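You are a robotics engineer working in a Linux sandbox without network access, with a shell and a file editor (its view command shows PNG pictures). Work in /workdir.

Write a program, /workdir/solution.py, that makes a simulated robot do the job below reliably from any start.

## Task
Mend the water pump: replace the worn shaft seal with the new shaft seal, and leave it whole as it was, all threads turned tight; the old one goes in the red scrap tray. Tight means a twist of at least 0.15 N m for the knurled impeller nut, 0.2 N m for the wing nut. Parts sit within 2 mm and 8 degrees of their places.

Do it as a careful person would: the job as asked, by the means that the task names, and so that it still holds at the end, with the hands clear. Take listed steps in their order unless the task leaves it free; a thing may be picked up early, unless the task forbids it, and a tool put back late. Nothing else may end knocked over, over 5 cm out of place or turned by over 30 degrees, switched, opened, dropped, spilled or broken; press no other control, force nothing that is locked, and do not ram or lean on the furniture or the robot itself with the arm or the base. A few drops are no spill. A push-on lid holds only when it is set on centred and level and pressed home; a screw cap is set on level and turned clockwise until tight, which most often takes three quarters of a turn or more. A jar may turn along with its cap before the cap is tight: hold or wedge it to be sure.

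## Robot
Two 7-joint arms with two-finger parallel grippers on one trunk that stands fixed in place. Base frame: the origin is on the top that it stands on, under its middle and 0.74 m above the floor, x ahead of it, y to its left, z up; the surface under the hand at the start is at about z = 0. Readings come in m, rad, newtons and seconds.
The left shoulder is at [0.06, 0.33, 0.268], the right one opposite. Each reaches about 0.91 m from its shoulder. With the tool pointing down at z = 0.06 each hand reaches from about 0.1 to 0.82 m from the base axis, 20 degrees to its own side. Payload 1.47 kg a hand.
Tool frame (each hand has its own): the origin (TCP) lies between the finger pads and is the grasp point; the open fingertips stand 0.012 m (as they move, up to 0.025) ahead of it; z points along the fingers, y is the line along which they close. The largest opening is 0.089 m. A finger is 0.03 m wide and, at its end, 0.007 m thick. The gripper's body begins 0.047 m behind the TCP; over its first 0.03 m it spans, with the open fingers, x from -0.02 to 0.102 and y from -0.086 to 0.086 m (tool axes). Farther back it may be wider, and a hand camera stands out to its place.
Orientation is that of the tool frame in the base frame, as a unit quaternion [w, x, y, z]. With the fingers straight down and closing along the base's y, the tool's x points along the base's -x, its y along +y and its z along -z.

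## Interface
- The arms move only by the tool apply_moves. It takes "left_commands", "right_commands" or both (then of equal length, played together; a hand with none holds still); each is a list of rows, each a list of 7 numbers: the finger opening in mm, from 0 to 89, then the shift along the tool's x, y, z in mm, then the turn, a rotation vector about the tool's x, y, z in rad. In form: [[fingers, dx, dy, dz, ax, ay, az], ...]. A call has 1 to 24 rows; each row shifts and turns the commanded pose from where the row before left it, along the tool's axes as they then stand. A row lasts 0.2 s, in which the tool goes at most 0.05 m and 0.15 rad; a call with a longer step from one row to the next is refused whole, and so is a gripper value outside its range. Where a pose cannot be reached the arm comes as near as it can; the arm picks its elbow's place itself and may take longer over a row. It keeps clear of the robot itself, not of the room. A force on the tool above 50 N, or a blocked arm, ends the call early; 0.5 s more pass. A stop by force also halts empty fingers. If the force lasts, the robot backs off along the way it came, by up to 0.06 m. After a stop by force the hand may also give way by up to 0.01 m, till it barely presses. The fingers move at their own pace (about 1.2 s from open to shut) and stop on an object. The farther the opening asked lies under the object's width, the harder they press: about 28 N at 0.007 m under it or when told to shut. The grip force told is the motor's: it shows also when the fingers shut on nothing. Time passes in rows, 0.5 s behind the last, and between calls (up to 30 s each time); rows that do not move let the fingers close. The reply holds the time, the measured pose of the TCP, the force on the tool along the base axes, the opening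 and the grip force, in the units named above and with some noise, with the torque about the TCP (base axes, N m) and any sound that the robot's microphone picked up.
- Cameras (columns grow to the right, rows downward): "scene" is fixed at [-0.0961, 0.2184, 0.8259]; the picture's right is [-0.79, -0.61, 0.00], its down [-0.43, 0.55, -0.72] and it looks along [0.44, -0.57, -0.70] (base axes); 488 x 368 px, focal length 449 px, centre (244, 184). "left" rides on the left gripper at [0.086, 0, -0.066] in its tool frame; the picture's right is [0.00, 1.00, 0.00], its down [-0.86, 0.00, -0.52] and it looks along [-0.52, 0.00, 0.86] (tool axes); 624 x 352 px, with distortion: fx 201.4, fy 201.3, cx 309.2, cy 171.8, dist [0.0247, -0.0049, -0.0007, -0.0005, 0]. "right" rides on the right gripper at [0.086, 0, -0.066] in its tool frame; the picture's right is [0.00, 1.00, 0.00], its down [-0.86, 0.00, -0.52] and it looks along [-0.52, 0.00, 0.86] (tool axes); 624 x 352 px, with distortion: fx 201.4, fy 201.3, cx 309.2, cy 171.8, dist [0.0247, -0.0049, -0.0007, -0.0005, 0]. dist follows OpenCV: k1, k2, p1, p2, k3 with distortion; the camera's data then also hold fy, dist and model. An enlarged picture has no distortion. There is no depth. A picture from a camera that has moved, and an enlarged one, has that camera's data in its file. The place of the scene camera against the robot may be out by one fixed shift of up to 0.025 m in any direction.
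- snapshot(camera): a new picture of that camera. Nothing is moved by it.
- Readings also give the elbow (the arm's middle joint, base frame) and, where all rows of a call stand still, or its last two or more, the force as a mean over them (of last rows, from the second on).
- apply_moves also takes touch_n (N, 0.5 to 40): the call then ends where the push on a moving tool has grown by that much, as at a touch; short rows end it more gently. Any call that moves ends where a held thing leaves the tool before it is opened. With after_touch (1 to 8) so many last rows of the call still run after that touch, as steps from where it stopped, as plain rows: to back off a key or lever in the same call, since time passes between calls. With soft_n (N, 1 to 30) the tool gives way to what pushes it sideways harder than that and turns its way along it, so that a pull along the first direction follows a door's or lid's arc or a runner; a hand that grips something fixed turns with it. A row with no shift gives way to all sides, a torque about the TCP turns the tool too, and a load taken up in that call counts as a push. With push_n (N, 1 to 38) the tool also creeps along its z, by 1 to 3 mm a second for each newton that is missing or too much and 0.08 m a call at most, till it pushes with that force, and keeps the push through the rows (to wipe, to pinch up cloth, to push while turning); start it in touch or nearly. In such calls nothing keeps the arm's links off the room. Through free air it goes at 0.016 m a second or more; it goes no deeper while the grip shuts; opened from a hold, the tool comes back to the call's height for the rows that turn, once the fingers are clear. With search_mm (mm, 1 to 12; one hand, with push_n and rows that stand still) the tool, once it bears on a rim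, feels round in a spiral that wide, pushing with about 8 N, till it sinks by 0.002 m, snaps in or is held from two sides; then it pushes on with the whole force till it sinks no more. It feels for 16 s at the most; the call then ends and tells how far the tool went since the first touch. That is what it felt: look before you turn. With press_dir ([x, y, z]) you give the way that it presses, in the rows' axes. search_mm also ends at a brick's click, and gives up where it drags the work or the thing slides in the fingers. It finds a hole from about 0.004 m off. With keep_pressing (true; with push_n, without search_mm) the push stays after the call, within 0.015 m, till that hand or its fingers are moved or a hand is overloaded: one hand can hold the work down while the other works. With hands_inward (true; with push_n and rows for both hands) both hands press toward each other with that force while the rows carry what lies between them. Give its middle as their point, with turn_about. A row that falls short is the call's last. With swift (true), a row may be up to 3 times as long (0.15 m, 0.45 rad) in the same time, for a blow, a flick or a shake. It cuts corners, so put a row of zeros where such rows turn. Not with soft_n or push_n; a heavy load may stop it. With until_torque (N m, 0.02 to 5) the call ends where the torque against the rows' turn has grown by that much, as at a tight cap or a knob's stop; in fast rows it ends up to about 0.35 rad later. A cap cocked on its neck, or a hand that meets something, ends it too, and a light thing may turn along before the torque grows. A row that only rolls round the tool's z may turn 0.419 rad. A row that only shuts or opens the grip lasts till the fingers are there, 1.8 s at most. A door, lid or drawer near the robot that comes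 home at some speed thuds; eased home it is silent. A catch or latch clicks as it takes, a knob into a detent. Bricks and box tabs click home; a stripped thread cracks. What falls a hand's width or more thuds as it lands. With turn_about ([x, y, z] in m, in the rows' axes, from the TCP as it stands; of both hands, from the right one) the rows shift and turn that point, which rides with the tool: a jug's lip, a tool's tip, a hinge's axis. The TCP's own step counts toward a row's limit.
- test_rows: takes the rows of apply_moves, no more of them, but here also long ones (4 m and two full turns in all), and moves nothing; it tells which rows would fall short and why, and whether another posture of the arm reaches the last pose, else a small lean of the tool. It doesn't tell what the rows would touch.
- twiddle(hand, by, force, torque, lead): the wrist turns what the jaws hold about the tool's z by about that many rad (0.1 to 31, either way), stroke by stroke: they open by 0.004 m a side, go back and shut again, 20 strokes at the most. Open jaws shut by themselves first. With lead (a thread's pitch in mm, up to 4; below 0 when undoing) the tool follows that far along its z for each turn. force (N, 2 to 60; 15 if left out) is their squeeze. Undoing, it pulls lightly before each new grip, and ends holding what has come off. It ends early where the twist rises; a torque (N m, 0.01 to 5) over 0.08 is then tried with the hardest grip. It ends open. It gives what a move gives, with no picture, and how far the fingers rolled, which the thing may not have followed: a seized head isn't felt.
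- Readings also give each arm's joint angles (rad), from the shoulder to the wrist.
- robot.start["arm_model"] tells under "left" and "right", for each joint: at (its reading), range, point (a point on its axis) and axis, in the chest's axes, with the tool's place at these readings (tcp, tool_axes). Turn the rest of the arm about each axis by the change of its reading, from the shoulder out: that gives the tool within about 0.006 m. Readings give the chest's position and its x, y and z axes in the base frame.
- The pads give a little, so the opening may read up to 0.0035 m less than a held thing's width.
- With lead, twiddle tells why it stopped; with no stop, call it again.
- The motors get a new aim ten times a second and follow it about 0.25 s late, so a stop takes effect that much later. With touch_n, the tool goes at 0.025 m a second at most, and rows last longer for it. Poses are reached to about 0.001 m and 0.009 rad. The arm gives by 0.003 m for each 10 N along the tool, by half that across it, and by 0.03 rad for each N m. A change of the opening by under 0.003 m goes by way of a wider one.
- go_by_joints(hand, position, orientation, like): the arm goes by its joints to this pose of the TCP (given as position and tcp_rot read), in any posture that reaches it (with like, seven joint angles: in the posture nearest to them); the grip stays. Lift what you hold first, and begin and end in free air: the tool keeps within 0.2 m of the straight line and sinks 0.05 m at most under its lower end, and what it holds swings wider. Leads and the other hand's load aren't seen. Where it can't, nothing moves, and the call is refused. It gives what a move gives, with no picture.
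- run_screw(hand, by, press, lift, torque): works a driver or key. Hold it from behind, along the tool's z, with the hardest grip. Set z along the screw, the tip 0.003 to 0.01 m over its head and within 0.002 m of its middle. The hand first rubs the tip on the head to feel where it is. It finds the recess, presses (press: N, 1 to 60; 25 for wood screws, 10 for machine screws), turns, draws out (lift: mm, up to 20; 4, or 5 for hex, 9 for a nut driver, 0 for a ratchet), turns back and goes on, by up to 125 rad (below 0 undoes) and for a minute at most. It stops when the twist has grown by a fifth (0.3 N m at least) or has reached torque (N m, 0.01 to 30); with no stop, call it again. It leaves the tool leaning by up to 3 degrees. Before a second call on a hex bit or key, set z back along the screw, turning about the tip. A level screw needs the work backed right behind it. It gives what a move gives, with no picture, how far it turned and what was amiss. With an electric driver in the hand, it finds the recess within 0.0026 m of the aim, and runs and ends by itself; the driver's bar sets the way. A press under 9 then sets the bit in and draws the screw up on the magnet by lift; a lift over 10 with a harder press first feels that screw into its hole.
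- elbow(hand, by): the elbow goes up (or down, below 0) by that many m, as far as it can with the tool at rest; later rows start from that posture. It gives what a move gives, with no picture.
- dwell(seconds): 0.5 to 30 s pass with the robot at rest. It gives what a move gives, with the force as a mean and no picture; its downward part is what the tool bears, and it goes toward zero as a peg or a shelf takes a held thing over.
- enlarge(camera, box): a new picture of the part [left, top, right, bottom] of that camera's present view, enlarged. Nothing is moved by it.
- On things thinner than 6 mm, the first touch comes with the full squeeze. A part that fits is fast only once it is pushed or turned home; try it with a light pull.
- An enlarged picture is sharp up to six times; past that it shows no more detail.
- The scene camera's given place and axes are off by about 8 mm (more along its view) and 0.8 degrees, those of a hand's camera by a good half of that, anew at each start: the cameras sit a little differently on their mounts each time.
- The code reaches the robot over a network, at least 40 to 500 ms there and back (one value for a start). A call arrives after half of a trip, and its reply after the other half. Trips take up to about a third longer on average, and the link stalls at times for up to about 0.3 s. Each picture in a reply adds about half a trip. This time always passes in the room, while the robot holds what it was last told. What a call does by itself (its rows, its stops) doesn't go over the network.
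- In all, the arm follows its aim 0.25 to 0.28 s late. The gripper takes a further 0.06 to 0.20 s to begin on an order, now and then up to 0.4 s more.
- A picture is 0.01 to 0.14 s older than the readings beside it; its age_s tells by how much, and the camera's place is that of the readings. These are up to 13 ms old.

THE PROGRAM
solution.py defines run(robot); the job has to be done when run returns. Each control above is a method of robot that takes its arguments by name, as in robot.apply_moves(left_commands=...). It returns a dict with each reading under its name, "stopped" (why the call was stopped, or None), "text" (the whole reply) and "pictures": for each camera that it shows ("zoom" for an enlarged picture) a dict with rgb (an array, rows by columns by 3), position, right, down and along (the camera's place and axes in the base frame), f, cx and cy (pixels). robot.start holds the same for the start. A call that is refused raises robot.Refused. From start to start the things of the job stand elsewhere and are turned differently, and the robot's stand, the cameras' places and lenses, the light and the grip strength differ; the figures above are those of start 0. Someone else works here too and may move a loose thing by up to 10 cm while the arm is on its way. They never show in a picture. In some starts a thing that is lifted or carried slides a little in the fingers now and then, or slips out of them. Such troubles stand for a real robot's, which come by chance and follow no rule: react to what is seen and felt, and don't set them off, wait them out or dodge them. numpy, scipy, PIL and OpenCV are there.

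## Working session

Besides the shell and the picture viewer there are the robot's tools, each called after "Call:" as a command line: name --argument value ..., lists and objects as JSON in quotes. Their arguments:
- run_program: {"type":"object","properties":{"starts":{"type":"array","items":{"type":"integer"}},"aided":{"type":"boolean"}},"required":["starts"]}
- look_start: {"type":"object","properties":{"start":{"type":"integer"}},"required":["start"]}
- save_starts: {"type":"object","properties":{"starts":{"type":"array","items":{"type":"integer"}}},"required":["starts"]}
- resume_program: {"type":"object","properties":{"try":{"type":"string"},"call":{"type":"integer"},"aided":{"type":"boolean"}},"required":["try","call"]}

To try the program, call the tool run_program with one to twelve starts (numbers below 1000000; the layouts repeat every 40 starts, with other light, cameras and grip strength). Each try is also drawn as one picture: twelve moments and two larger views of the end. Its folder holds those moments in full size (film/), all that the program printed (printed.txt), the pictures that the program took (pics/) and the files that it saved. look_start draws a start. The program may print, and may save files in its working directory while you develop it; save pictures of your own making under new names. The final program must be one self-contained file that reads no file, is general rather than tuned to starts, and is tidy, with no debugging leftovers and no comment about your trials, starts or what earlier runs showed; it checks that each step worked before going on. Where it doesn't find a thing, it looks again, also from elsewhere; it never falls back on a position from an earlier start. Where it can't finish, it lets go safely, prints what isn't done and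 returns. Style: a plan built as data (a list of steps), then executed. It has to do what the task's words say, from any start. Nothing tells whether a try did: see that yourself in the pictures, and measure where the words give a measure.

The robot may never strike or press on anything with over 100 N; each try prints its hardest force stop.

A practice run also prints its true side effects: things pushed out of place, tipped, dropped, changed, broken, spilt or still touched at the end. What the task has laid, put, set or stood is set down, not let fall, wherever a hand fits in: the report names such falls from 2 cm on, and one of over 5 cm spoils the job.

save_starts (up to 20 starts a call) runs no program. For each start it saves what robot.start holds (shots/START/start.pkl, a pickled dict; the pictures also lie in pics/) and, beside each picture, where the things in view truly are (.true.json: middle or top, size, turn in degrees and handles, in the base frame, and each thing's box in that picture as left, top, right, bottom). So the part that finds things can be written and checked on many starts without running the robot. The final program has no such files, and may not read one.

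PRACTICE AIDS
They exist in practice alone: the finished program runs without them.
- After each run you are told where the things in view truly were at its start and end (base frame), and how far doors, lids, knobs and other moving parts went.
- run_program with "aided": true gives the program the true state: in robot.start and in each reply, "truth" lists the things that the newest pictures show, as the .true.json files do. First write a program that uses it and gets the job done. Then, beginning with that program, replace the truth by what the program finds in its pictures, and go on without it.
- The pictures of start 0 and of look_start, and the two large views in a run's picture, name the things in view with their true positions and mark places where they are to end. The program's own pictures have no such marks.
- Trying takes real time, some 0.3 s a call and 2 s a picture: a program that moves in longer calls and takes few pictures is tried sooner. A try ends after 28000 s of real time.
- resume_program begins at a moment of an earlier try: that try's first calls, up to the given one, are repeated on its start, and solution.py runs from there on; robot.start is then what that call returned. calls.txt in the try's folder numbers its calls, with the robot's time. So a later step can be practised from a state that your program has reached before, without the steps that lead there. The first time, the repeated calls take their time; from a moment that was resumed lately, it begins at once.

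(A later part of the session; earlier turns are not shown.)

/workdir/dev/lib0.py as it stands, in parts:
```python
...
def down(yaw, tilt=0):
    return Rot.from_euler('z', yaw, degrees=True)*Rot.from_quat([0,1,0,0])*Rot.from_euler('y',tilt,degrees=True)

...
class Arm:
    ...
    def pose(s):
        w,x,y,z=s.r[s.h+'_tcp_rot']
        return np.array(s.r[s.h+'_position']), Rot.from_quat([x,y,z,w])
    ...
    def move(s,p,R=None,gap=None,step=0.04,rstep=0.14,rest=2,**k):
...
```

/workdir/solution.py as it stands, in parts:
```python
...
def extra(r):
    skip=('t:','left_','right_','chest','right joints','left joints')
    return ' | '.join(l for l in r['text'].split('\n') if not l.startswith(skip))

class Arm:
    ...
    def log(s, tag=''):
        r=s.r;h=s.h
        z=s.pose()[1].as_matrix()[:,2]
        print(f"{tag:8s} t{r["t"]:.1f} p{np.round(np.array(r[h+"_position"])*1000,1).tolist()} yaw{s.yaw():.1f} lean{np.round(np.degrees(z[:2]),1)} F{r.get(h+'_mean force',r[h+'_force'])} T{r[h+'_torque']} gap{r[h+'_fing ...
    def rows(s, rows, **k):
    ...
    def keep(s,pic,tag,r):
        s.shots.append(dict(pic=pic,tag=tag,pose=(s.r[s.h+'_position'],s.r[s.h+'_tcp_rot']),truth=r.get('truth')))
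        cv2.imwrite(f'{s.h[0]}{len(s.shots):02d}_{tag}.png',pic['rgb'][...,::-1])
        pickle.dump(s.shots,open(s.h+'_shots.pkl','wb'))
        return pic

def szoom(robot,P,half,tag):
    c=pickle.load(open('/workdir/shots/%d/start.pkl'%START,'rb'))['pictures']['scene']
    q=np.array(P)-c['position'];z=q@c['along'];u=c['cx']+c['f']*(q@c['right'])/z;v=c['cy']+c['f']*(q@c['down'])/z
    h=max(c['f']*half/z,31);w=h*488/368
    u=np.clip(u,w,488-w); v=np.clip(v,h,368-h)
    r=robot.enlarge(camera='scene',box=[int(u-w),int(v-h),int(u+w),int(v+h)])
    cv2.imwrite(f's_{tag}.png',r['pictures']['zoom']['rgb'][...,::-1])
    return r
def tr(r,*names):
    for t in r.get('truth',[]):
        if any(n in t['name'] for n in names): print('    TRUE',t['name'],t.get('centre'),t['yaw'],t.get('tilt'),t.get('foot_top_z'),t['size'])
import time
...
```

Call:
run_program --starts '[0,6,7,9]' --aided true

```text
start 0: the program ran to its end; ended at 34 s after 25 calls; force stops 0; side effects: none; picture: runs/009_start0/film.png
truly, at the start (base frame, m): new shaft seal middle [0.199, -0.372, 0.006], turned 88.0 degrees; brass impeller middle [0.253, -0.12, 0.096], turned -90.0 degrees; pump cover middle [0.253, -0.12, 0.116], turned -90.0 degrees; knurled impeller nut middle [0.253, -0.12, 0.11], turned -90.0 degrees; wing nut middle [0.253, -0.058, 0.12], turned -90.0 degrees; wing nut middle [0.253, -0.182, 0.12], turned -90.0 degrees; red scrap tray top [0.328, -0.32, 0.004], turned -90.0 degrees; leaflet middle [0.552, -0.036, 0.133], turned -78.0 degrees; water pump body middle [0.258, -0.12, 0.06], turned -90.0 degrees; creased slot liner middle [0.337, -0.542, 0.039], turned -90.0 degrees; creased slot liner middle [0.291, -0.542, 0.039], turned -90.0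 degrees; creased slot liner middle [0.337, -0.598, 0.039], turned -90.0 degrees; creased slot liner middle [0.245, -0.542, 0.039], turned -90.0 degrees; creased slot liner middle [0.291, -0.598, 0.039], turned -90.0 degrees; scrap tray middle [0.328, -0.32, 0.016], turned -90.0 degrees; creased slot liner middle [0.245, -0.598, 0.039], turned -90.0 degrees
truly, at the end (base frame, m): new shaft seal middle [0.199, -0.372, 0.006], turned 88.0 degrees; brass impeller middle [0.253, -0.12, 0.096], turned -90.0 degrees; pump cover middle [0.253, -0.12, 0.116], turned -90.0 degrees; knurled impeller nut middle [0.253, -0.12, 0.11], turned -90.0 degrees; wing nut middle [0.253, -0.058, 0.12], turned -90.0 degrees; wing nut middle [0.253, -0.182, 0.12], turned -90.0 degrees; red scrap tray top [0.328, -0.32, 0.004], turned -90.0 degrees; creased slot liner middle [0.337, -0.542, 0.039], turned -90.0 degrees; creased slot liner middle [0.291, -0.542, 0.039], turned -90.0 degrees; creased slot liner middle [0.337, -0.598, 0.039], turned -90.0 degrees; creased slot liner middle [0.245, -0.542, 0.039], turned -90.0 degrees; creased slot liner middle [0.291, -0.598, 0.039], turned -90.0 degrees; scrap tray middle [0.328, -0.32, 0.016], turned -90.0 degrees; creased slot liner middle [0.245, -0.598, 0.039], turned -90.0 degrees; liner rack middle [0.268, -0.57, 0.015], turned -90.0 degrees; creased slot liner middle [0.199, -0.542, 0.039], turned -90.0 degrees
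 arm can: row 1 (row 1: the arm would meet the robot's body; short by 0.009 m and 0.0 rad)
    12.3 [ 280. -100.  180.] err [ 0.9 -1.9  9.2] [0. 0. 0.] [-0.62 -1.31  1.05  2.51  1.    1.64  3.06] 
mv 13.1 [ 281. -100.  180.] err [ 0.6 -1.2  9. ] [0. 0. 0.] [-0.62 -1.3   1.05  2.51  1.    1.64  3.06] 
    14.2 [ 281. -100.  180.] err [ 0.6 -1.1  9. ] [0. 0. 0.] [-0.62 -1.3   1.05  2.51  1.    1.64  3.06] 
mv 15.0 [ 282. -100.  180.] err [ 0.5 -2.1  7.9] [0. 0. 0.] [-0.63 -1.3   1.06  2.51  1.    1.64  3.06] 
    16.1 [ 282. -100.  180.] err [ 0.5 -2.   8. ] [0. 0. 0.] [-0.63 -1.3   1.06  2.51  1.    1.64  3.06] 
mv 16.9 [200. 100. 180.] err [  82.5 -202.     8. ] [ 0.  0. 49.] [-0.63 -1.3   1.06  2.51  1.    1.64  3.06] right hand out of reach, approached as far as the arm can: row 1 (row 1: the arm would meet the robot's body; short by 0.031 m and 0.122 rad)
    18.0 [200. 100. 180.] err [  82.5 -202.     8. ] [ 0.  0. 49.] [-0.63 -1.3   1.06  2.51  1.    1.64  3.06] 
mv 18.8 [200. 100.  80.] err [  82.8 -201.7   95.6] [ 0.  0. 49.] [-0.62 -1.31  1.09  2.53  1.03  1.61  3.05] right hand out of reach, approached as far as the arm can: row 1 (row 1: the arm would meet the robot's body; short by 0.021 m and 0.0 rad)
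    19.9 [200. 100.  80.] err [  82.9 -201.7   95.8] [ 0.  0. 49.] [-0.62 -1.31  1.09  2.53  1.03  1.61  3.05] 
mv 21.3 [200. 100. 180.] err [  81.8 -201.4   97.3] [-0.  -0.1 49. ] [-0.7  -1.25  0.87  2.31  0.84  1.81  3.06] 
    22.4 [200. 100. 180.] err [  81.9 -201.5   97.4] [ 0.  0. 49.] [-0.7  -1.25  0.87  2.31  0.84  1.81  3.06] 
mv 25.2 [ 250. -380.  200.] err [427.   1.  94.] [ 0.1  0.2 49.1] [-2.59 -0.88  1.84  1.06  0.84  1.71  2.68] 
    26.3 [ 250. -380.  200.] err [426.9   0.7  94.1] [ 0.  0. 49.] [-2.58 -0.87  1.84  1.07  0.84  1.7   2.68] 
mv 27.9 [ 250. -380.  200.] err [426.8   1.   95.9] [ -0.3   0.  111.2] [-2.63 -1.3   1.12  1.03  1.56  2.09  3.06] right hand out of reach, approached as far as the arm can: row 5 (row 5: joint 7 at its end (1 is at the shoulder); short by 0.0 m and 0.122 rad)
    29.0 [ 250. -380.  200.] err [426.8   0.7  95.9] [-1.000e-01 -2.000e-01  1.113e+02] [-2.64 -1.29  1.12  1.02  1.56  2.09  3.06] 
mv 33.2 [ 280. -100.  200.] err [ 125.5 -352.4   95. ] [-1.000e-01 -0.000e+00  1.115e+02] [-2.1  -1.34  0.91  2.11  0.99  1.97 -0.09] 
    34.3 [ 280. -100.  200.] err [ 125.8 -352.2   94.9] [-3.000e-01 -1.000e-01  1.112e+02] [-2.1  -1.34  0.91  2.11  0.99  1.97 -0.08] 
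T1 1797869981.1607091 32.23766469955444

start 6: the program ran to its end; ended at 34 s after 25 calls; force stops 0; side effects: none; picture: runs/009_start6/film.png
truly, at the start (base frame, m): new shaft seal middle [0.159, -0.563, 0.006], turned -175.0 degrees; brass impeller middle [0.253, -0.32, 0.096], turned -90.0 degrees; pump cover middle [0.253, -0.32, 0.116], turned -90.0 degrees; knurled impeller nut middle [0.253, -0.32, 0.11], turned -90.0 degrees; wing nut middle [0.253, -0.258, 0.12], turned -90.0 degrees; wing nut middle [0.253, -0.382, 0.12], turned -90.0 degrees; red scrap tray top [0.328, -0.52, 0.004], turned -90.0 degrees; water pump body middle [0.258, -0.32, 0.06], turned -90.0 degrees; leaflet middle [0.561, -0.236, 0.133], turned -101.0 degrees; scrap tray middle [0.328, -0.52, 0.016], turned -90.0 degrees; seal card middle [0.213, -0.49, 0.002], turned -90.0 degrees; three-eared end shield middle [0.347, 0.135, 0.014], turned -90.0 degrees; fuse cover middle [0.238, 0.075, 0.015], turned -90.0 degrees
truly, at the end (base frame, m): new shaft seal middle [0.159, -0.563, 0.006], turned -175.0 degrees; pump cover middle [0.253, -0.32, 0.116], turned -90.0 degrees; knurled impeller nut middle [0.253, -0.32, 0.11], turned -90.0 degrees; wing nut middle [0.253, -0.258, 0.12], turned -90.0 degrees; wing nut middle [0.253, -0.382, 0.12], turned -90.0 degrees; red scrap tray top [0.328, -0.52, 0.004], turned -90.0 degrees; scrap tray middle [0.328, -0.52, 0.016], turned -90.0 degrees; water pump body middle [0.258, -0.32, 0.06], turned -90.0 degrees; leaflet middle [0.561, -0.236, 0.133], turned -101.0 degrees; seal card middle [0.213, -0.49, 0.002], turned -90.0 degrees; ventilator frame middle [0.293, 0.32, 0.033], turned -90.0 degrees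; three-eared end shield middle [0.347, 0.135, 0.014], turned -90.0 degrees; small wound stator middle [0.233, 0.165, 0.019], turned -90.0 degrees; leaflet middle [0.627, 0.32, 0.133], turned -90.0 degrees; creased slot liner middle [0.337, -0.742, 0.039], turned -90.0 degrees; creased slot liner middle [0.291, -0.742, 0.039], turned -90.0 degrees
 arm can: row 1 (row 1: the arm would meet the robot's body; short by 0.01 m and 0.0 rad)
    12.1 [ 280. -100.  180.] err [ 1.6  0.1 25.7] [0. 0. 0.] [-0.64 -1.3   1.02  2.47  0.97  1.68  3.06] 
mv 12.9 [ 281. -100.  180.] err [ 1.9  0.  25.5] [0. 0. 0.] [-0.65 -1.3   1.02  2.47  0.97  1.68  3.06] 
    14.0 [ 281. -100.  180.] err [ 1.9  0.  25.6] [0. 0. 0.] [-0.64 -1.3   1.02  2.47  0.97  1.68  3.06] 
mv 14.8 [ 282. -100.  180.] err [ 1.7  0.9 25.4] [0. 0. 0.] [-0.65 -1.3   1.02  2.47  0.97  1.68  3.06] 
    15.9 [ 282. -100.  180.] err [ 1.7  0.8 25.4] [0. 0. 0.] [-0.65 -1.3   1.02  2.47  0.97  1.68  3.06] 
mv 16.7 [200. 100. 180.] err [  83.7 -199.2   25.4] [ 0.  0. 49.] [-0.65 -1.3   1.02  2.47  0.97  1.68  3.06] right hand out of reach, approached as far as the arm can: row 1 (row 1: the arm would meet the robot's body; short by 0.032 m and 0.122 rad)
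    17.8 [200. 100. 180.] err [  83.7 -199.2   25.4] [ 0.  0. 49.] [-0.65 -1.3   1.02  2.47  0.97  1.68  3.06] 
mv 18.8 [200. 100.  80.] err [  84.6 -200.8   89.4] [ 0.  0. 49.] [-0.62 -1.29  1.11  2.54  1.03  1.58  3.06] right hand out of reach, approached as far as the arm can: row 2 (row 2: the arm would meet the robot's body; short by 0.03 m and 0.0 rad)
    19.9 [200. 100.  80.] err [  84.7 -200.8   89.4] [ 0.  0. 49.] [-0.62 -1.29  1.11  2.54  1.04  1.58  3.06] 
mv 21.1 [200. 100. 180.] err [  82.5 -200.2   88.9] [ 0.1 -0.2 49. ] [-0.7  -1.26  0.89  2.33  0.86  1.8   3.06] 
    22.2 [200. 100. 180.] err [  82.5 -200.2   88.9] [ 0.  0. 49.] [-0.7  -1.26  0.89  2.33  0.86  1.8   3.06] 
mv 25.0 [ 250. -380.  200.] err [428.9   3.3  89.7] [ 0.1  0.2 49. ] [-2.58 -0.89  1.83  1.06  0.86  1.71  2.68] 
    26.1 [ 250. -380.  200.] err [428.7   3.6  89.8] [ 0.  0. 49.] [-2.58 -0.89  1.82  1.07  0.86  1.7   2.68] 
mv 27.8 [ 250. -380.  200.] err [429.4   2.8  89.3] [-3.000e-01 -1.000e-01  1.112e+02] [-2.63 -1.3   1.13  1.03  1.55  2.08  3.06] right hand out of reach, approached as far as the arm can: row 5 (row 5: joint 7 at its end (1 is at the shoulder); short by 0.0 m and 0.122 rad)
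    28.8 [ 250. -380.  200.] err [429.4   2.4  89.3] [ 0.000e+00 -1.000e-01  1.112e+02] [-2.63 -1.3   1.13  1.03  1.55  2.08  3.06] 
mv 33.0 [ 280. -100.  200.] err [ 128.  -351.6   89.4] [ -0.3  -0.3 111.3] [-2.1  -1.34  0.92  2.13  1.    1.96 -0.08] 
    34.1 [ 280. -100.  200.] err [ 128.3 -351.7   89.4] [-1.000e-01 -0.000e+00  1.111e+02] [-2.1  -1.34  0.92  2.12  1.    1.96 -0.07] 
T1 1797869976.503537 28.97376251220703

start 7: the program ran to its end; ended at 43 s after 25 calls; force stops 1, the hardest at 115 N; side effects: none; picture: runs/009_start7/film.png
truly, at the start (base frame, m): new shaft seal middle [0.159, 0.035, 0.006], turned -1.0 degrees; pump cover middle [0.203, -0.07, 0.116], turned -90.0 degrees; knurled impeller nut middle [0.203, -0.07, 0.11], turned -90.0 degrees; wing nut middle [0.203, -0.008, 0.12], turned -90.0 degrees; wing nut middle [0.203, -0.132, 0.12], turned -90.0 degrees; red scrap tray top [0.278, -0.27, 0.004], turned -90.0 degrees; leaflet middle [0.513, -0.034, 0.133], turned -79.0 degrees; creased slot liner middle [0.287, -0.492, 0.039], turned -90.0 degrees; creased slot liner middle [0.241, -0.492, 0.039], turned -90.0 degrees; creased slot liner middle [0.287, -0.548, 0.039], turned -90.0 degrees; scrap tray middle [0.278, -0.27, 0.016], turned -90.0 degrees; creased slot liner middle [0.241, -0.548, 0.039], turned -90.0 degrees; liner rack middle [0.218, -0.52, 0.015], turned -90.0 degrees; water pump body middle [0.208, -0.07, 0.06], turned -90.0 degrees; seal card middle [0.163, -0.24, 0.002], turned -90.0 degrees
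truly, at the end (base frame, m): new shaft seal middle [0.159, 0.035, 0.006], turned -1.0 degrees; pump cover middle [0.203, -0.07, 0.116], turned -90.0 degrees; knurled impeller nut middle [0.203, -0.07, 0.11], turned -90.0 degrees; wing nut middle [0.203, -0.008, 0.12], turned -90.0 degrees; wing nut middle [0.203, -0.132, 0.12], turned -90.0 degrees; red scrap tray top [0.278, -0.27, 0.004], turned -90.0 degrees; creased slot liner middle [0.287, -0.492, 0.039], turned -90.0 degrees; creased slot liner middle [0.241, -0.492, 0.039], turned -90.0 degrees; creased slot liner middle [0.287, -0.548, 0.039], turned -90.0 degrees; creased slot liner middle [0.241, -0.548, 0.039], turned -90.0 degrees; creased slot liner middle [0.195, -0.492, 0.039], turned -90.0 degrees; scrap tray middle [0.278, -0.27, 0.016], turned -90.0 degrees; creased slot liner middle [0.195, -0.548, 0.039], turned -90.0 degrees; liner rack middle [0.218, -0.52, 0.015], turned -90.0 degrees; creased slot liner middle [0.149, -0.492, 0.039], turned -90.0 degrees; creased slot liner middle [0.149, -0.548, 0.039], turned -90.0 degrees
31  1.04  2.49  0.99  1.66  3.06] 
mv 19.7 [ 282. -100.  180.] err [ 1.8  0.7 16.4] [0. 0. 0.] [-0.64 -1.31  1.04  2.48  0.99  1.66  3.05] 
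    21.1 [ 282. -100.  180.] err [ 1.6  0.5 16.4] [0. 0. 0.] [-0.64 -1.31  1.04  2.49  0.99  1.66  3.05] 
mv 22.2 [200. 100. 180.] err [  83.6 -199.5   16.4] [ 0.  0. 49.] [-0.64 -1.31  1.04  2.49  0.99  1.66  3.05] right hand out of reach, approached as far as the arm can: row 1 (row 1: the arm would meet the robot's body; short by 0.03 m and 0.122 rad)
    23.5 [200. 100. 180.] err [  83.6 -199.5   16.4] [ 0.  0. 49.] [-0.64 -1.31  1.04  2.49  0.99  1.66  3.05] 
mv 24.6 [200. 100.  80.] err [  83.4 -199.4  103.3] [ 0.  0. 49.] [-0.63 -1.3   1.07  2.51  1.01  1.63  3.06] right hand out of reach, approached as far as the arm can: row 1 (row 1: the arm would meet the robot's body; short by 0.021 m and 0.0 rad)
    26.0 [200. 100.  80.] err [  83.4 -199.5  103.5] [ 0.  0. 49.] [-0.63 -1.3   1.07  2.51  1.01  1.63  3.06] 
mv 27.5 [200. 100. 180.] err [  81.9 -199.9  103.7] [ 0.1 -0.2 49. ] [-0.71 -1.25  0.86  2.29  0.84  1.82  3.06] 
    28.9 [200. 100. 180.] err [  81.9 -199.9  102.9] [ 0.  0. 49.] [-0.71 -1.25  0.86  2.29  0.84  1.82  3.06] 
mv 32.1 [ 250. -380.  200.] err [400.1  16.9 108.4] [-3.3 -4.2 49.2] [-2.3  -0.78  1.69  1.37  0.8   1.54  2.64] stops so far: 1, the hardest at 115 N | stopped in row 11 (right hand): the force on the tool passed its limit at 115 N (the readings are from after the stop); the commanded pose is now the measured one
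    33.5 [ 250. -380.  200.] err [395.1  23.7 102.2] [-0.2 -0.1 49.5] [-2.38 -0.8   1.74  1.27  0.79  1.65  2.66] stops so far: 1, the hardest at 115 N
mv 35.4 [ 250. -380.  200.] err [395.6  24.3 102.2] [ -0.5  -0.2 107.7] [-2.45 -1.28  1.13  1.23  1.42  2.06  3.06] right hand out of reach, approached as far as the arm can: row 5 (row 5: joint 7 at its end (1 is at the shoulder); short by 0.0 m and 0.087 rad) | stops so far: 1, the hardest at 115 N
    36.8 [ 250. -380.  200.] err [395.4  24.1 102.3] [ -0.3  -0.3 107.7] [-2.46 -1.28  1.13  1.23  1.42  2.07  3.06] stops so far: 1, the hardest at 115 N
mv 41.3 [ 280. -100.  200.] err [  90.2 -313.9  101.4] [ 1.00e-01 -1.00e-01  1.08e+02] [-1.78 -1.2   0.84  2.24  0.81  1.84  0.12] stops so far: 1, the hardest at 115 N
    42.8 [ 280. -100.  200.] err [  90.6 -313.7  101.5] [ 1.00e-01 -0.00e+00  1.08e+02] [-1.78 -1.2   0.84  2.24  0.81  1.84  0.13] stops so far: 1, the hardest at 115 N
T1 1797869982.726069 35.18225908279419

start 9: the program ran to its end; ended at 37 s after 25 calls; force stops 1, the hardest at 50 N; side effects: none; picture: runs/009_start9/film.png
truly, at the start (base frame, m): new shaft seal middle [0.189, -0.308, 0.006], turned -97.0 degrees; pump cover middle [0.203, -0.07, 0.116], turned -90.0 degrees; knurled impeller nut middle [0.203, -0.07, 0.11], turned -90.0 degrees; wing nut middle [0.203, -0.008, 0.12], turned -90.0 degrees; wing nut middle [0.203, -0.132, 0.12], turned -90.0 degrees; red scrap tray top [0.278, -0.27, 0.004], turned -90.0 degrees; creased slot liner middle [0.287, -0.492, 0.039], turned -90.0 degrees; leaflet middle [0.471, 0.007, 0.133], turned -92.0 degrees; creased slot liner middle [0.241, -0.492, 0.039], turned -90.0 degrees; creased slot liner middle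 [0.287, -0.548, 0.039], turned -90.0 degrees; creased slot liner middle [0.241, -0.548, 0.039], turned -90.0 degrees; scrap tray middle [0.278, -0.27, 0.016], turned -90.0 degrees; liner rack middle [0.218, -0.52, 0.015], turned -90.0 degrees; water pump body middle [0.208, -0.07, 0.06], turned -90.0 degrees; seal card middle [0.163, -0.24, 0.002], turned -90.0 degrees; large bare stator middle [0.318, -0.705, 0.033], turned -90.0 degrees
truly, at the end (base frame, m): new shaft seal middle [0.189, -0.308, 0.006], turned -97.0 degrees; pump cover middle [0.203, -0.07, 0.116], turned -90.0 degrees; wing nut middle [0.203, -0.008, 0.12], turned -90.0 degrees; wing nut middle [0.203, -0.132, 0.12], turned -90.0 degrees; red scrap tray top [0.278, -0.27, 0.004], turned -90.0 degrees; creased slot liner middle [0.287, -0.492, 0.039], turned -90.0 degrees; creased slot liner middle [0.241, -0.492, 0.039], turned -90.0 degrees; creased slot liner middle [0.287, -0.548, 0.039], turned -90.0 degrees; creased slot liner middle [0.241, -0.548, 0.039], turned -90.0 degrees; creased slot liner middle [0.195, -0.492, 0.039], turned -90.0 degrees; scrap tray middle [0.278, -0.27, 0.016], turned -90.0 degrees; creased slot liner middle [0.195, -0.548, 0.039], turned -90.0 degrees; liner rack middle [0.218, -0.52, 0.015], turned -90.0 degrees; creased slot liner middle [0.149, -0.492, 0.039], turned -90.0 degrees; creased slot liner middle [0.149, -0.548, 0.039], turned -90.0 degrees; three-eared end shield middle [0.297, 0.385, 0.014], turned -90.0 degrees
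 18.8] [0. 0. 0.] [-0.64 -1.31  1.03  2.49  0.99  1.67  3.06] 
mv 16.9 [ 282. -100.  180.] err [ 0.9 -0.2 18.8] [0. 0. 0.] [-0.64 -1.31  1.03  2.48  0.99  1.67  3.05] 
    18.1 [ 282. -100.  180.] err [ 0.8 -0.3 18.8] [0. 0. 0.] [-0.64 -1.31  1.03  2.48  0.99  1.67  3.05] 
mv 18.9 [200. 100. 180.] err [  82.8 -200.3   18.8] [ 0.  0. 49.] [-0.64 -1.31  1.03  2.48  0.99  1.67  3.05] right hand out of reach, approached as far as the arm can: row 1 (row 1: the arm would meet the robot's body; short by 0.029 m and 0.122 rad)
    20.1 [200. 100. 180.] err [  82.8 -200.3   18.8] [ 0.  0. 49.] [-0.64 -1.31  1.03  2.48  0.99  1.67  3.05] 
mv 21.2 [200. 100.  80.] err [  82.6 -201.3   78.8] [ 0.  0. 49.] [-0.61 -1.3   1.13  2.56  1.06  1.57  3.06] right hand out of reach, approached as far as the arm can: row 2 (row 2: the arm would meet the robot's body; short by 0.029 m and 0.0 rad)
    22.3 [200. 100.  80.] err [  82.6 -201.2   79. ] [ 0.  0. 49.] [-0.61 -1.3   1.13  2.56  1.06  1.57  3.06] 
mv 23.5 [200. 100. 180.] err [  82.7 -200.1   80. ] [ 0.1 -0.2 49. ] [-0.69 -1.27  0.9   2.35  0.87  1.78  3.06] 
    24.7 [200. 100. 180.] err [  82.8 -199.9   79.5] [ 0.  0. 49.] [-0.69 -1.26  0.91  2.35  0.87  1.78  3.06] 
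mv 27.6 [ 250. -380.  200.] err [394.7  23.   79.6] [ 0.   0.1 49. ] [-2.35 -0.83  1.73  1.34  0.82  1.62  2.64] stops so far: 1, the hardest at 50 N | stopped in row 11 (right hand): the force on the tool passed its limit at 50 N (the readings are from after the stop); the commanded pose is now the measured one
    28.8 [ 250. -380.  200.] err [394.4  24.9  79.7] [ 0.1  0.3 49. ] [-2.35 -0.83  1.73  1.33  0.82  1.62  2.65] stops so far: 1, the hardest at 50 N
mv 30.5 [ 250. -380.  200.] err [393.9  25.9  77.9] [  0.7   0.8 106.2] [-2.46 -1.39  1.06  1.28  1.52  2.12  3.06] right hand out of reach, approached as far as the arm can: row 5 (row 5: joint 7 at its end (1 is at the shoulder); short by 0.002 m and 0.07 rad) | stops so far: 1, the hardest at 50 N
    31.7 [ 250. -380.  200.] err [393.6  25.9  77.9] [  0.9   0.7 106.2] [-2.47 -1.39  1.06  1.28  1.52  2.12  3.06] stops so far: 1, the hardest at 50 N
mv 35.9 [ 280. -100.  200.] err [  85.4 -304.6   82.6] [  0.5   0.5 106.6] [-1.88 -1.39  0.84  2.28  0.9   1.96  0.06] stops so far: 1, the hardest at 50 N
    37.1 [ 280. -100.  200.] err [  85.8 -304.6   82.3] [  0.4   0.8 106.4] [-1.88 -1.39  0.84  2.28  0.9   1.96  0.06] stops so far: 1, the hardest at 50 N
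T1 1797869977.0191598 28.59046959877014
```

```bash
cd /workdir; grep -H "^T" $(ls -d runs/* | tail -4 | sed 's/$/\/printed.txt/'); cat $(ls -d runs/* | tail -4 | head -1)/printed.txt
```

```text
runs/009_start0/printed.txt:T0 1797869948.923045
runs/009_start0/printed.txt:T1 1797869981.1607091 32.23766469955444
runs/009_start6/printed.txt:T0 1797869947.5297747
runs/009_start6/printed.txt:T1 1797869976.503537 28.97376251220703
runs/009_start7/printed.txt:T0 1797869947.5438101
runs/009_start7/printed.txt:T1 1797869982.726069 35.18225908279419
runs/009_start9/printed.txt:T0 1797869948.4286904
runs/009_start9/printed.txt:T1 1797869977.0191598 28.59046959877014
T0 1797869948.923045
mv 4.8 [ 300. -100.  300.] err [ 0.4 -1.8  1.3] [-0.3 -0.1  0. ] [-0.86 -1.28  0.85  2.2   0.87  1.91  2.98] 
    5.9 [ 300. -100.  300.] err [ 0.4 -1.8  1.4] [0. 0. 0.] [-0.86 -1.27  0.85  2.2   0.87  1.91  2.98] 
mv 7.4 [ 280. -100.  200.] err [ 0.4 -2.8 -1.6] [-0.1  0.1  0. ] [-0.63 -1.3   1.03  2.5   0.97  1.66  3.06] 
    8.5 [ 280. -100.  200.] err [ 0.5 -2.6 -1. ] [0. 0. 0.] [-0.63 -1.3   1.03  2.5   0.98  1.66  3.06] 
mv 9.3 [ 280. -100.  190.] err [ 0.8 -1.7 -1. ] [0. 0. 0.] [-0.62 -1.31  1.05  2.51  1.    1.64  3.06] 
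    10.4 [ 280. -100.  190.] err [ 0.9 -1.9 -0.8] [0. 0. 0.] [-0.62 -1.31  1.05  2.51  1.    1.64  3.06] 
mv 11.2 [ 280. -100.  180.] err [ 0.9 -1.9  9.2] [0. 0. 0.] [-0.62 -1.31  1.05  2.51  1.    1.64  3.06] right hand out of reach, approached as far as the arm can: row 1 (row 1: the arm would meet the robot's body; short by 0.009 m and 0.0 rad)
    12.3 [ 280. -100.  180.] err [ 0.9 -1.9  9.2] [0. 0. 0.] [-0.62 -1.31  1.05  2.51  1.    1.64  3.06] 
mv 13.1 [ 281. -100.  180.] err [ 0.6 -1.2  9. ] [0. 0. 0.] [-0.62 -1.3   1.05  2.51  1.    1.64  3.06] 
    14.2 [ 281. -100.  180.] err [ 0.6 -1.1  9. ] [0. 0. 0.] [-0.62 -1.3   1.05  2.51  1.    1.64  3.06] 
mv 15.0 [ 282. -100.  180.] err [ 0.5 -2.1  7.9] [0. 0. 0.] [-0.63 -1.3   1.06  2.51  1.    1.64  3.06] 
    16.1 [ 282. -100.  180.] err [ 0.5 -2.   8. ] [0. 0. 0.] [-0.63 -1.3   1.06  2.51  1.    1.64  3.06] 
mv 16.9 [200. 100. 180.] err [  82.5 -202.     8. ] [ 0.  0. 49.] [-0.63 -1.3   1.06  2.51  1.    1.64  3.06] right hand out of reach, approached as far as the arm can: row 1 (row 1: the arm would meet the robot's body; short by 0.031 m and 0.122 rad)
    18.0 [200. 100. 180.] err [  82.5 -202.     8. ] [ 0.  0. 49.] [-0.63 -1.3   1.06  2.51  1.    1.64  3.06] 
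mv 18.8 [200. 100.  80.] err [  82.8 -201.7   95.6] [ 0.  0. 49.] [-0.62 -1.31  1.09  2.53  1.03  1.61  3.05] right hand out of reach, approached as far as the arm can: row 1 (row 1: the arm would meet the robot's body; short by 0.021 m and 0.0 rad)
    19.9 [200. 100.  80.] err [  82.9 -201.7   95.8] [ 0.  0. 49.] [-0.62 -1.31  1.09  2.53  1.03  1.61  3.05] 
mv 21.3 [200. 100. 180.] err [  81.8 -201.4   97.3] [-0.  -0.1 49. ] [-0.7  -1.25  0.87  2.31  0.84  1.81  3.06] 
    22.4 [200. 100. 180.] err [  81.9 -201.5   97.4] [ 0.  0. 49.] [-0.7  -1.25  0.87  2.31  0.84  1.81  3.06] 
mv 25.2 [ 250. -380.  200.] err [427.   1.  94.] [ 0.1  0.2 49.1] [-2.59 -0.88  1.84  1.06  0.84  1.71  2.68] 
    26.3 [ 250. -380.  200.] err [426.9   0.7  94.1] [ 0.  0. 49.] [-2.58 -0.87  1.84  1.07  0.84  1.7   2.68] 
mv 27.9 [ 250. -380.  200.] err [426.8   1.   95.9] [ -0.3   0.  111.2] [-2.63 -1.3   1.12  1.03  1.56  2.09  3.06] right hand out of reach, approached as far as the arm can: row 5 (row 5: joint 7 at its end (1 is at the shoulder); short by 0.0 m and 0.122 rad)
    29.0 [ 250. -380.  200.] err [426.8   0.7  95.9] [-1.000e-01 -2.000e-01  1.113e+02] [-2.64 -1.29  1.12  1.02  1.56  2.09  3.06] 
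mv 33.2 [ 280. -100.  200.] err [ 125.5 -352.4   95. ] [-1.000e-01 -0.000e+00  1.115e+02] [-2.1  -1.34  0.91  2.11  0.99  1.97 -0.09] 
    34.3 [ 280. -100.  200.] err [ 125.8 -352.2   94.9] [-3.000e-01 -1.000e-01  1.112e+02] [-2.1  -1.34  0.91  2.11  0.99  1.97 -0.08] 
T1 1797869981.1607091 32.23766469955444
```

```bash
cd /workdir
cat > dev/e5.py <<'E'
import time
def run(robot):
    f=open('log.txt','w')
    A=Arm(robot,'right')
    L=Arm(robot,'left'); L.move([0.36,0.25,0.36],down(0)); A.r=L.r
    S=np.array([0.06,-0.33,0])
    az=0.2
    u=np.array([np.cos(az),np.sin(az),0])
    R=down(np.degrees(az)-180); q=R.as_quat()
    p=S+u*0.25+[0,0,0.33]
    A.r=robot.go_by_joints(hand='right',position=p.tolist(),orientation=[q[3],*q[:3]],like=[az,-0.5,0,2.2,0,1.3,0])
    print(A.r['text'],file=f)
    p0,R0=A.pose()
    first=True
    for z in (0.027,0.145):
      for tilt in (0,15,30):
        for j7 in (0,60,90,120,150):
            o=''
            for r in (0.10,0.115,0.13,0.145,0.16,0.19,0.22):
                T=Rot.from_rotvec(np.cross([0,0,1],u)*np.radians(tilt))*down(np.degrees(az)-180-j7)
                P=S+u*r+[0,0,z]
                mid=P-T.apply([0,0,0.08])
                rows=[[45,*(R0.inv().apply(mid-p0)*1000),*(R0.inv()*T).as_rotvec()],[45,0,0,80,0,0,0]]
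                t=robot.test_rows(right_commands=[list(map(float,x)) for x in rows])
                if first: print(t,file=f); first=False
                print('   ',z,tilt,j7,r,t['text'],file=open('all.txt','a'))
                o+=' ok' if 'short' not in t['text'] else ' --'
            print(z,tilt,j7,o,file=f)
    f.close()
E
cat dev/lib0.py dev/e5.py > solution.py
```

```text
(no output)
```

Call:
run_program --starts '[6]'

```text
start 6: the program ran to its end; ended at 27 s after 212 calls; force stops 0; side effects: none; picture: runs/010_start6/film.png
truly, at the start (base frame, m): new shaft seal middle [0.159, -0.563, 0.006], turned -175.0 degrees; brass impeller middle [0.253, -0.32, 0.096], turned -90.0 degrees; pump cover middle [0.253, -0.32, 0.116], turned -90.0 degrees; knurled impeller nut middle [0.253, -0.32, 0.11], turned -90.0 degrees; wing nut middle [0.253, -0.258, 0.12], turned -90.0 degrees; wing nut middle [0.253, -0.382, 0.12], turned -90.0 degrees; red scrap tray top [0.328, -0.52, 0.004], turned -90.0 degrees; water pump body middle [0.258, -0.32, 0.06], turned -90.0 degrees; leaflet middle [0.561, -0.236, 0.133], turned -101.0 degrees; scrap tray middle [0.328, -0.52, 0.016], turned -90.0 degrees; seal card middle [0.213, -0.49, 0.002], turned -90.0 degrees; three-eared end shield middle [0.347, 0.135, 0.014], turned -90.0 degrees; fuse cover middle [0.238, 0.075, 0.015], turned -90.0 degrees
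truly, at the end (base frame, m): new shaft seal middle [0.159, -0.563, 0.006], turned -175.0 degrees; pump cover middle [0.253, -0.32, 0.116], turned -90.0 degrees; knurled impeller nut middle [0.253, -0.32, 0.11], turned -90.0 degrees; wing nut middle [0.253, -0.258, 0.12], turned -90.0 degrees; wing nut middle [0.253, -0.382, 0.12], turned -90.0 degrees; red scrap tray top [0.328, -0.52, 0.004], turned -90.0 degrees; water pump body middle [0.258, -0.32, 0.06], turned -90.0 degrees; leaflet middle [0.561, -0.236, 0.133], turned -101.0 degrees; ventilator frame middle [0.293, 0.32, 0.033], turned -90.0 degrees; three-eared end shield middle [0.347, 0.135, 0.014], turned -90.0 degrees; small wound stator middle [0.233, 0.165, 0.019], turned -90.0 degrees; leaflet middle [0.627, 0.32, 0.133], turned -90.0 degrees; seal card middle [0.213, -0.49, 0.002], turned -90.0 degrees; scrap tray middle [0.328, -0.52, 0.016], turned -90.0 degrees; fuse cover middle [0.238, 0.075, 0.015], turned -90.0 degrees
```

```bash
cd /workdir; d=$(ls -d runs/* | tail -1); grep -v ^left $d/log.txt | cut -c1-600; cut -c1-250 $d/all.txt | awk 'NR%19==1'
```

```text
t: 6.7
right_position: [0.3048, -0.2806, 0.33]
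right_tcp_rot: [0.001, 0.995, 0.101, 0.002]
right_force: [0.2, 1.0, -0.3]
right_torque: [0.0, 0.0, 0.0]
right_finger_gap: 0.0886
right_grasp_force: 0.1
right_joint angles: [0.195, -0.792, 0.003, 2.398, 0.0, 1.534, -0.003]
right_elbow: [-0.1093, -0.3634, 0.513]
chest position: [-0.0002, 0.0001, 0.268]
chest axes: [[1.0, 0.0, 0.0], [0.0, 1.0, 0.0], [0.0, 0.0, 1.0]]
{'stopped': None, 'text': "right hand would fall short: row 1, 2 (row 1: the arm would meet the robot's body; short by 0.045 m and 0.0 rad; no clear posture reaches the last pose from here; it does with the tool turned by [-0.436, 0.297, 0.0] rad about the base axes)", 'right hand would fall short': "row 1, 2 (row 1: the arm would meet the robot's body; short by 0.045 m and 0.0 rad; no clear posture reaches the last pose from here; it does with the tool turned by [-0.436, 0.297, 0.0] rad about the base axes)", 'pictures': {}}
0.027 0 0  -- -- -- -- -- ok ok
0.027 0 60  -- -- -- -- -- ok ok
0.027 0 90  -- -- -- -- -- ok ok
0.027 0 120  -- -- -- -- -- ok ok
0.027 0 150  -- -- -- -- -- -- ok
0.027 15 0  -- ok ok ok ok ok ok
0.027 15 60  -- -- -- ok ok ok ok
0.027 15 90  -- -- -- ok ok ok ok
0.027 15 120  -- -- -- ok ok ok ok
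0.027 15 150  -- -- -- ok ok ok ok
0.027 30 0  ok ok ok ok ok ok ok
0.027 30 60  -- -- -- ok ok ok ok
0.027 30 90  -- -- -- ok ok ok ok
0.027 30 120  -- -- -- ok ok ok ok
0.027 30 150  -- ok ok ok ok ok ok
0.145 0 0  -- -- ok ok ok ok ok
0.145 0 60  -- -- -- ok ok ok ok
0.145 0 90  -- -- -- -- ok ok ok
0.145 0 120  -- -- -- ok ok ok ok
0.145 0 150  -- -- -- -- ok ok ok
0.145 15 0  ok ok ok ok ok ok ok
0.145 15 60  -- -- ok ok ok ok ok
0.145 15 90  -- -- ok ok ok ok ok
0.145 15 120  -- -- ok ok ok ok ok
0.145 15 150  -- -- ok ok ok ok ok
0.145 30 0  ok ok ok ok ok ok ok
0.145 30 60  -- -- ok ok ok ok ok
0.145 30 90  -- -- ok ok ok ok ok
0.145 30 120  -- -- ok ok ok ok ok
0.145 30 150  ok ok ok ok ok ok ok
    0.027 0 0 0.1 right hand would fall short: row 1, 2 (row 1: the arm would meet the robot's body; short by 0.045 m and 0.0 rad; no clear posture reaches the last pose from here; it does with the tool turned by [-0.436, 0.297, 0.0] rad about the ba
    0.027 0 90 0.19 every row is in reach
    0.027 15 0 0.145 every row is in reach
    0.027 15 120 0.115 right hand would fall short: row 2 (row 2: the arm would meet the robot's body; short by 0.064 m and 0.0 rad; no clear posture reaches the last pose from here)
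    0.027 30 0 0.22 every row is in reach
    0.027 30 120 0.16 every row is in reach
    0.145 0 60 0.13 right hand would fall short: row 1, 2 (row 1: the arm would meet the robot's body; short by 0.005 m and 0.035 rad; another posture of the arm reaches the last pose)
    0.145 0 150 0.1 right hand would fall short: row 1, 2 (row 1: the arm would meet the robot's body; short by 0.019 m and 0.262 rad; no clear posture reaches the last pose from here; it does with the tool turned by [0.401, 0.349, 0.0] rad about the
    0.145 15 60 0.19 every row is in reach
    0.145 15 150 0.145 every row is in reach
    0.145 30 90 0.115 right hand would fall short: row 2 (row 2: the arm would meet the robot's body; short by 0.01 m and 0.0 rad; no clear posture reaches the last pose from here; it does with the tool turned by [-0.052, 0.262, 0.0] rad about the ba
    0.145 30 150 0.22 every row is in reach
```

```bash
cd /workdir
cat > dev/lib1.py <<'E'
import numpy as np, cv2, pickle
from scipy.spatial.transform import Rotation as Rot
PI=np.pi
LOG=open('log.txt','w',buffering=1)
def say(*a): print(*a,file=LOG)
FLIP=Rot.from_quat([0,1,0,0])
SH=np.array([0.06,-0.33,0])
def wrap(a): return (a+PI)%(2*PI)-PI
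def azimuth(p): return np.arctan2(p[1]-SH[1],p[0]-SH[0])
def orient(yaw,tilt=0.): return Rot.from_euler('z',yaw)*FLIP*Rot.from_euler('y',-tilt)
def outward(p,twist=0.): return azimuth(p)-PI-twist
def unwrap(p,yaw): return outward(p)+wrap(yaw-outward(p))
def tip(gap): return 0.012+np.sqrt(0.055**2-(0.035465-(0.089-gap)/2)**2)-0.042039
def extra(r):
    skip=('t:','left_','right_','chest','right joints','left joints')
    return ' | '.join(l for l in r['text'].split('\n') if not l.startswith(skip))
class Short(Exception): pass
class Arm:
    def __init__(s,robot,h='right'):
        s.robot=robot;s.h=h;s.r=robot.start;s.gap=89;s.shots=[];s.sync()
    def pose(s):
        w,x,y,z=s.r[s.h+'_tcp_rot']
        return np.array(s.r[s.h+'_position']),Rot.from_quat([x,y,z,w])
    def sync(s): s.p,s.R=s.pose()
    def split(s,p,R):
        x=R.as_matrix()[:,1]
        yaw=unwrap(p,np.arctan2(x[1],x[0])-PI/2)
        return yaw,(Rot.from_euler('z',-yaw)*R)
    @property
    def yaw(s): return s.split(s.p,s.R)[0]
    @property
    def F(s): return np.array(s.r.get(s.h+'_mean force',s.r[s.h+'_force']))
    @property
    def width(s): return s.r[s.h+'_finger_gap']*1000
    def log(s,tag=''):
        r=s.r;h=s.h;p,R=s.pose();z=R.as_matrix()[:,2]
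        say(f"{tag:8s} t{r['t']:.1f} p{np.round(p*1000,1).tolist()} e{np.round((p-s.p)*1000,1).tolist()} y{np.degrees(s.split(p,R)[0]):.1f} F{np.round(s.F,1).tolist()} Tz{r[h+'_torque'][2]} w{s.width:.1f} g{r[h+'_grasp_force']:.0f} J3 {r[h+'_joint angles'][2]:.2f} {extra(r)[:150]}")
    def path(s,p,yaw=None,tilt=0.,gap=None,step=0.048,rstep=0.145,start=None):
        p0,R0=start or (s.p,s.R)
        if gap is not None: s.gap=gap
        y0,l0=s.split(p0,R0)
        y1=y0 if yaw is None else unwrap(p,yaw)
        dl=(l0.inv()*orient(0,tilt)).as_rotvec()
        d=np.asarray(p,float)-p0
        n=int(np.ceil(max(np.linalg.norm(d)/step,(abs(y1-y0)+np.linalg.norm(dl))/rstep,1e-6)))
        return [(s.gap,p0+d*k/n,Rot.from_euler('z',y0+(y1-y0)*k/n)*l0*Rot.from_rotvec(dl*k/n)) for k in range(1,n+1)]
    def play(s,way,**k):
        for i in range(0,len(way),24):
            rows=[];p,R=s.p,s.R
            for g,q,Q in way[i:i+24]:
                v=(R.inv()*Q).as_rotvec(); v[np.abs(v)<1e-7]=0
                d=R.inv().apply(q-p)*1000; d[np.abs(d)<1e-5]=0
                rows.append([float(g),*map(float,d),*map(float,v)]);p,R=q,Q
            s.r=s.robot.apply_moves(**{s.h+'_commands':rows},**k)
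            if 'out of reach' in s.r['text']:
                s.sync(); s.log('SHORT'); raise Short(s.r['text'])
            if s.r['stopped'] or any(o in k for o in('push_n','soft_n')):
                s.sync()
                if s.r['stopped']: return False
            else: s.p,s.R=p,R
        return True
    def here(s,n=1,gap=None,at=None):
        if gap is not None: s.gap=gap
        p,R=at or (s.p,s.R)
        return [(s.gap,p,R)]*n
    def move(s,p,yaw=None,tilt=0.,gap=None,step=0.048,rstep=0.145,rest=0,**k):
        w=s.path(p,yaw,tilt,gap,step,rstep)
        return s.play(w+w[-1:]*rest,**k)
    def fine(s,p,yaw=None,tilt=0.,gap=None,tol=0.0006,**k):
        p=np.asarray(p,float)
        if not s.move(p,yaw,tilt,gap,**k): return
        for i in range(3):
            e=p-s.pose()[0]
            if np.linalg.norm(e)<tol: break
            s.play([(s.gap,s.p+e*0.8,s.R)])
        s.p=s.p*0+p
    def roll(s,ang,dz=0.,at=None,step=0.41):
        p,R=at or (s.p,s.R); n=int(np.ceil(abs(ang)/step))
        return [(s.gap,p+R.apply([0,0,-dz*k/n]),R*Rot.from_euler('z',-ang*k/n)) for k in range(1,n+1)]
    def grip(s,gap,rest=0): return s.play(s.here(1+rest,gap))
    def posture(s,p,twist=0.):
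        R=orient(outward(p,twist));q=R.as_quat()
        s.r=s.robot.go_by_joints(hand=s.h,position=list(map(float,p)),orientation=list(map(float,[q[3],*q[:3]])),like=[float(azimuth(p)),-0.5,0,2.2,0,1.3,float(twist)])
        s.p,s.R=np.array(p,float),R
    def project(s,P):
        p,R=s.pose()
        q=R.inv().apply(np.array(P)-p)-[0.086,0,-0.066]
        x,y,z=q[1],q@[-0.856,0,-0.517],q@[-0.517,0,0.856]
        return 309.2+201.4*x/z,171.8+201.4*y/z,z
    def zoom(s,P,half,tag=''):
        u,v,z=s.project(P); h=min(max(201*half/z,29),175); w=h*624/352
        u=np.clip(u,w,624-w); v=np.clip(v,h,352-h)
        r=s.robot.enlarge(camera=s.h,box=[int(u-w),int(v-h),int(u+w),int(v+h)])
        return s.keep(r['pictures']['zoom'],tag,r)
    def snap(s,tag=''):
        r=s.robot.snapshot(camera=s.h)
        return s.keep(r['pictures'][s.h],tag,r)
    def keep(s,pic,tag,r):
        s.shots.append(dict(pic=pic,tag=tag,pose=(s.r[s.h+'_position'],s.r[s.h+'_tcp_rot']),truth=r.get('truth')))
        cv2.imwrite(f'{s.h[0]}{len(s.shots):02d}_{tag}.png',pic['rgb'][...,::-1])
        pickle.dump(s.shots,open(s.h+'_shots.pkl','wb'))
        s.truth=r.get('truth')
        return pic
    def tr(s,*names): tr({'truth':s.truth},*names)
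def szoom(robot,P,half,tag):
    c=pickle.load(open('/workdir/shots/%d/start.pkl'%START,'rb'))['pictures']['scene']
    q=np.array(P)-c['position'];z=q@c['along'];u=c['cx']+c['f']*(q@c['right'])/z;v=c['cy']+c['f']*(q@c['down'])/z
    h=max(c['f']*half/z,31);w=h*488/368
    u=np.clip(u,w,488-w); v=np.clip(v,h,368-h)
    r=robot.enlarge(camera='scene',box=[int(u-w),int(v-h),int(u+w),int(v+h)])
    cv2.imwrite(f's_{tag}.png',r['pictures']['zoom']['rgb'][...,::-1])
    return r
def tr(r,*names):
    for t in r.get('truth') or []:
        if any(n in t['name'] for n in names): say('    TRUE',t['name'],t.get('centre'),t['yaw'],t.get('tilt'),t.get('foot_top_z'),t['size'])
def at(p,z): return np.array([p[0],p[1],z])
def unscrew(A,c,z,stroke,opening,pitch,first):
    """gripped at yaw A.yaw"""
    total=0;ang=first
    for i in range(20):
        w=A.roll(ang,dz=pitch*ang/(2*PI)+0.002); A.play(w+w[-1:]*3); total+=ang; A.log('undo%.2f'%(total/2/PI))
        if A.F[2]>-2.5:
            A.play(A.path(A.p+[0,0,0.002])+A.here(3,at=(A.p+[0,0,0.002],A.R))); A.log('  pull')
            if A.F[2]>-2.5: return total
        w=A.here(1,opening)+A.roll(-stroke,dz=z+pitch*total/(2*PI)-A.p[2])
        A.play(w+A.here(1,0,at=w[-1][1:])); ang=stroke
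def put(A,spot,z,yaw,clear=0.17,opening=45):
    A.move(at(A.p,clear)); A.move(at(spot,clear),yaw); A.move(at(spot,z+0.006)); A.log('low')
    A.move(at(spot,z-0.006),step=0.002,touch_n=2.5); A.log('down')
    A.grip(opening); A.move(at(spot,z+0.06))
def view(A,P,height,half,tag,yaw=None):
    yaw=outward(P) if yaw is None else yaw
    A.move(at(P,height)+orient(yaw).apply([-0.08,0,0]),yaw,rest=1); return A.zoom(P,half,tag)
E
cat > dev/e6.py <<'E'
START=3
def run(robot):
    A=Arm(robot)
    L=Arm(robot,'left'); L.play([(89,L.p+(np.array([0.34,0.36,0.40])-L.p)*k/10,L.R) for k in range(1,11)])
    P=np.array([0.203,-0.07,0])
    A.posture([0.27,-0.2,0.34]); A.log('posture')
    for s,spot in ((1,P+[-0.05,0.17,0]),(-1,P+[0.02,0.17,0])):
        N=P+[0,0.062*s,0]
        yaw=np.radians(131); yaw+=PI*np.floor((outward(N)+PI/4-yaw)/PI)
        A.move(at(N,0.18),yaw,gap=30)
        A.fine(at(N,0.1455)); A.log('at nut')
        A.grip(0); A.log('grip')
        n=unscrew(A,N,0.1455,PI,42,0.001,outward(N)+PI/2-yaw)
        A.zoom(A.p+[0,0,-0.025],0.025,'held');A.tr('wing')
        put(A,spot,A.p[2]-0.119-0.0025,outward(spot),opening=30)
        view(A,at(spot,0.01),0.09,0.025,'wing'); A.tr('wing')
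        A.move(at(A.p,0.18))
    A.move(at(P,0.18),-PI,gap=55); A.fine(at(P,0.143)); A.grip(0); A.log('cover')
    A.move(at(P,0.15),step=0.002,touch_n=10,rest=3); A.log('lifted')
    A.move(at(P,0.185),rest=3); A.log('lifted'); A.snap('coverheld'); A.tr('cover')
    szoom(robot,at(P,0.125),0.06,'coverup')
    spot=P+[-0.03,0.27,0]
    put(A,spot,0.143-0.096,-PI/2,clear=0.185,opening=55)
    view(A,at(spot,0.02),0.14,0.06,'cover'); A.tr('cover')
    A.move(at(A.p,0.18))
    view(A,at(P,0.104),0.17,0.05,'open')
    szoom(robot,at(P,0.1),0.05,'open')
    A.move(at(P,0.17),outward(P,2.6),gap=34); A.zoom(at(P,0.104),0.035,'open2'); A.tr('impeller','seal')
    A.fine(at(P,0.131)); A.grip(0); A.log('knurl')
    n=unscrew(A,P,0.131,5.2,32,0.001,5.2)
    A.zoom(A.p+[0,0,-0.025],0.025,'held'); A.tr('impeller','seal')
    spot=P+[0.08,0.17,0]
    put(A,spot,0.027,outward(spot),opening=34)
    view(A,at(spot,0.01),0.09,0.025,'knurl'); A.tr('knurl')
    A.move(at(A.p,0.18))
    view(A,at(P,0.104),0.16,0.04,'imp'); A.tr('impeller','seal')
    szoom(robot,at(P,0.1),0.04,'imp')
E
cat dev/lib1.py dev/e6.py > solution.py
```

```text
(no output)
```

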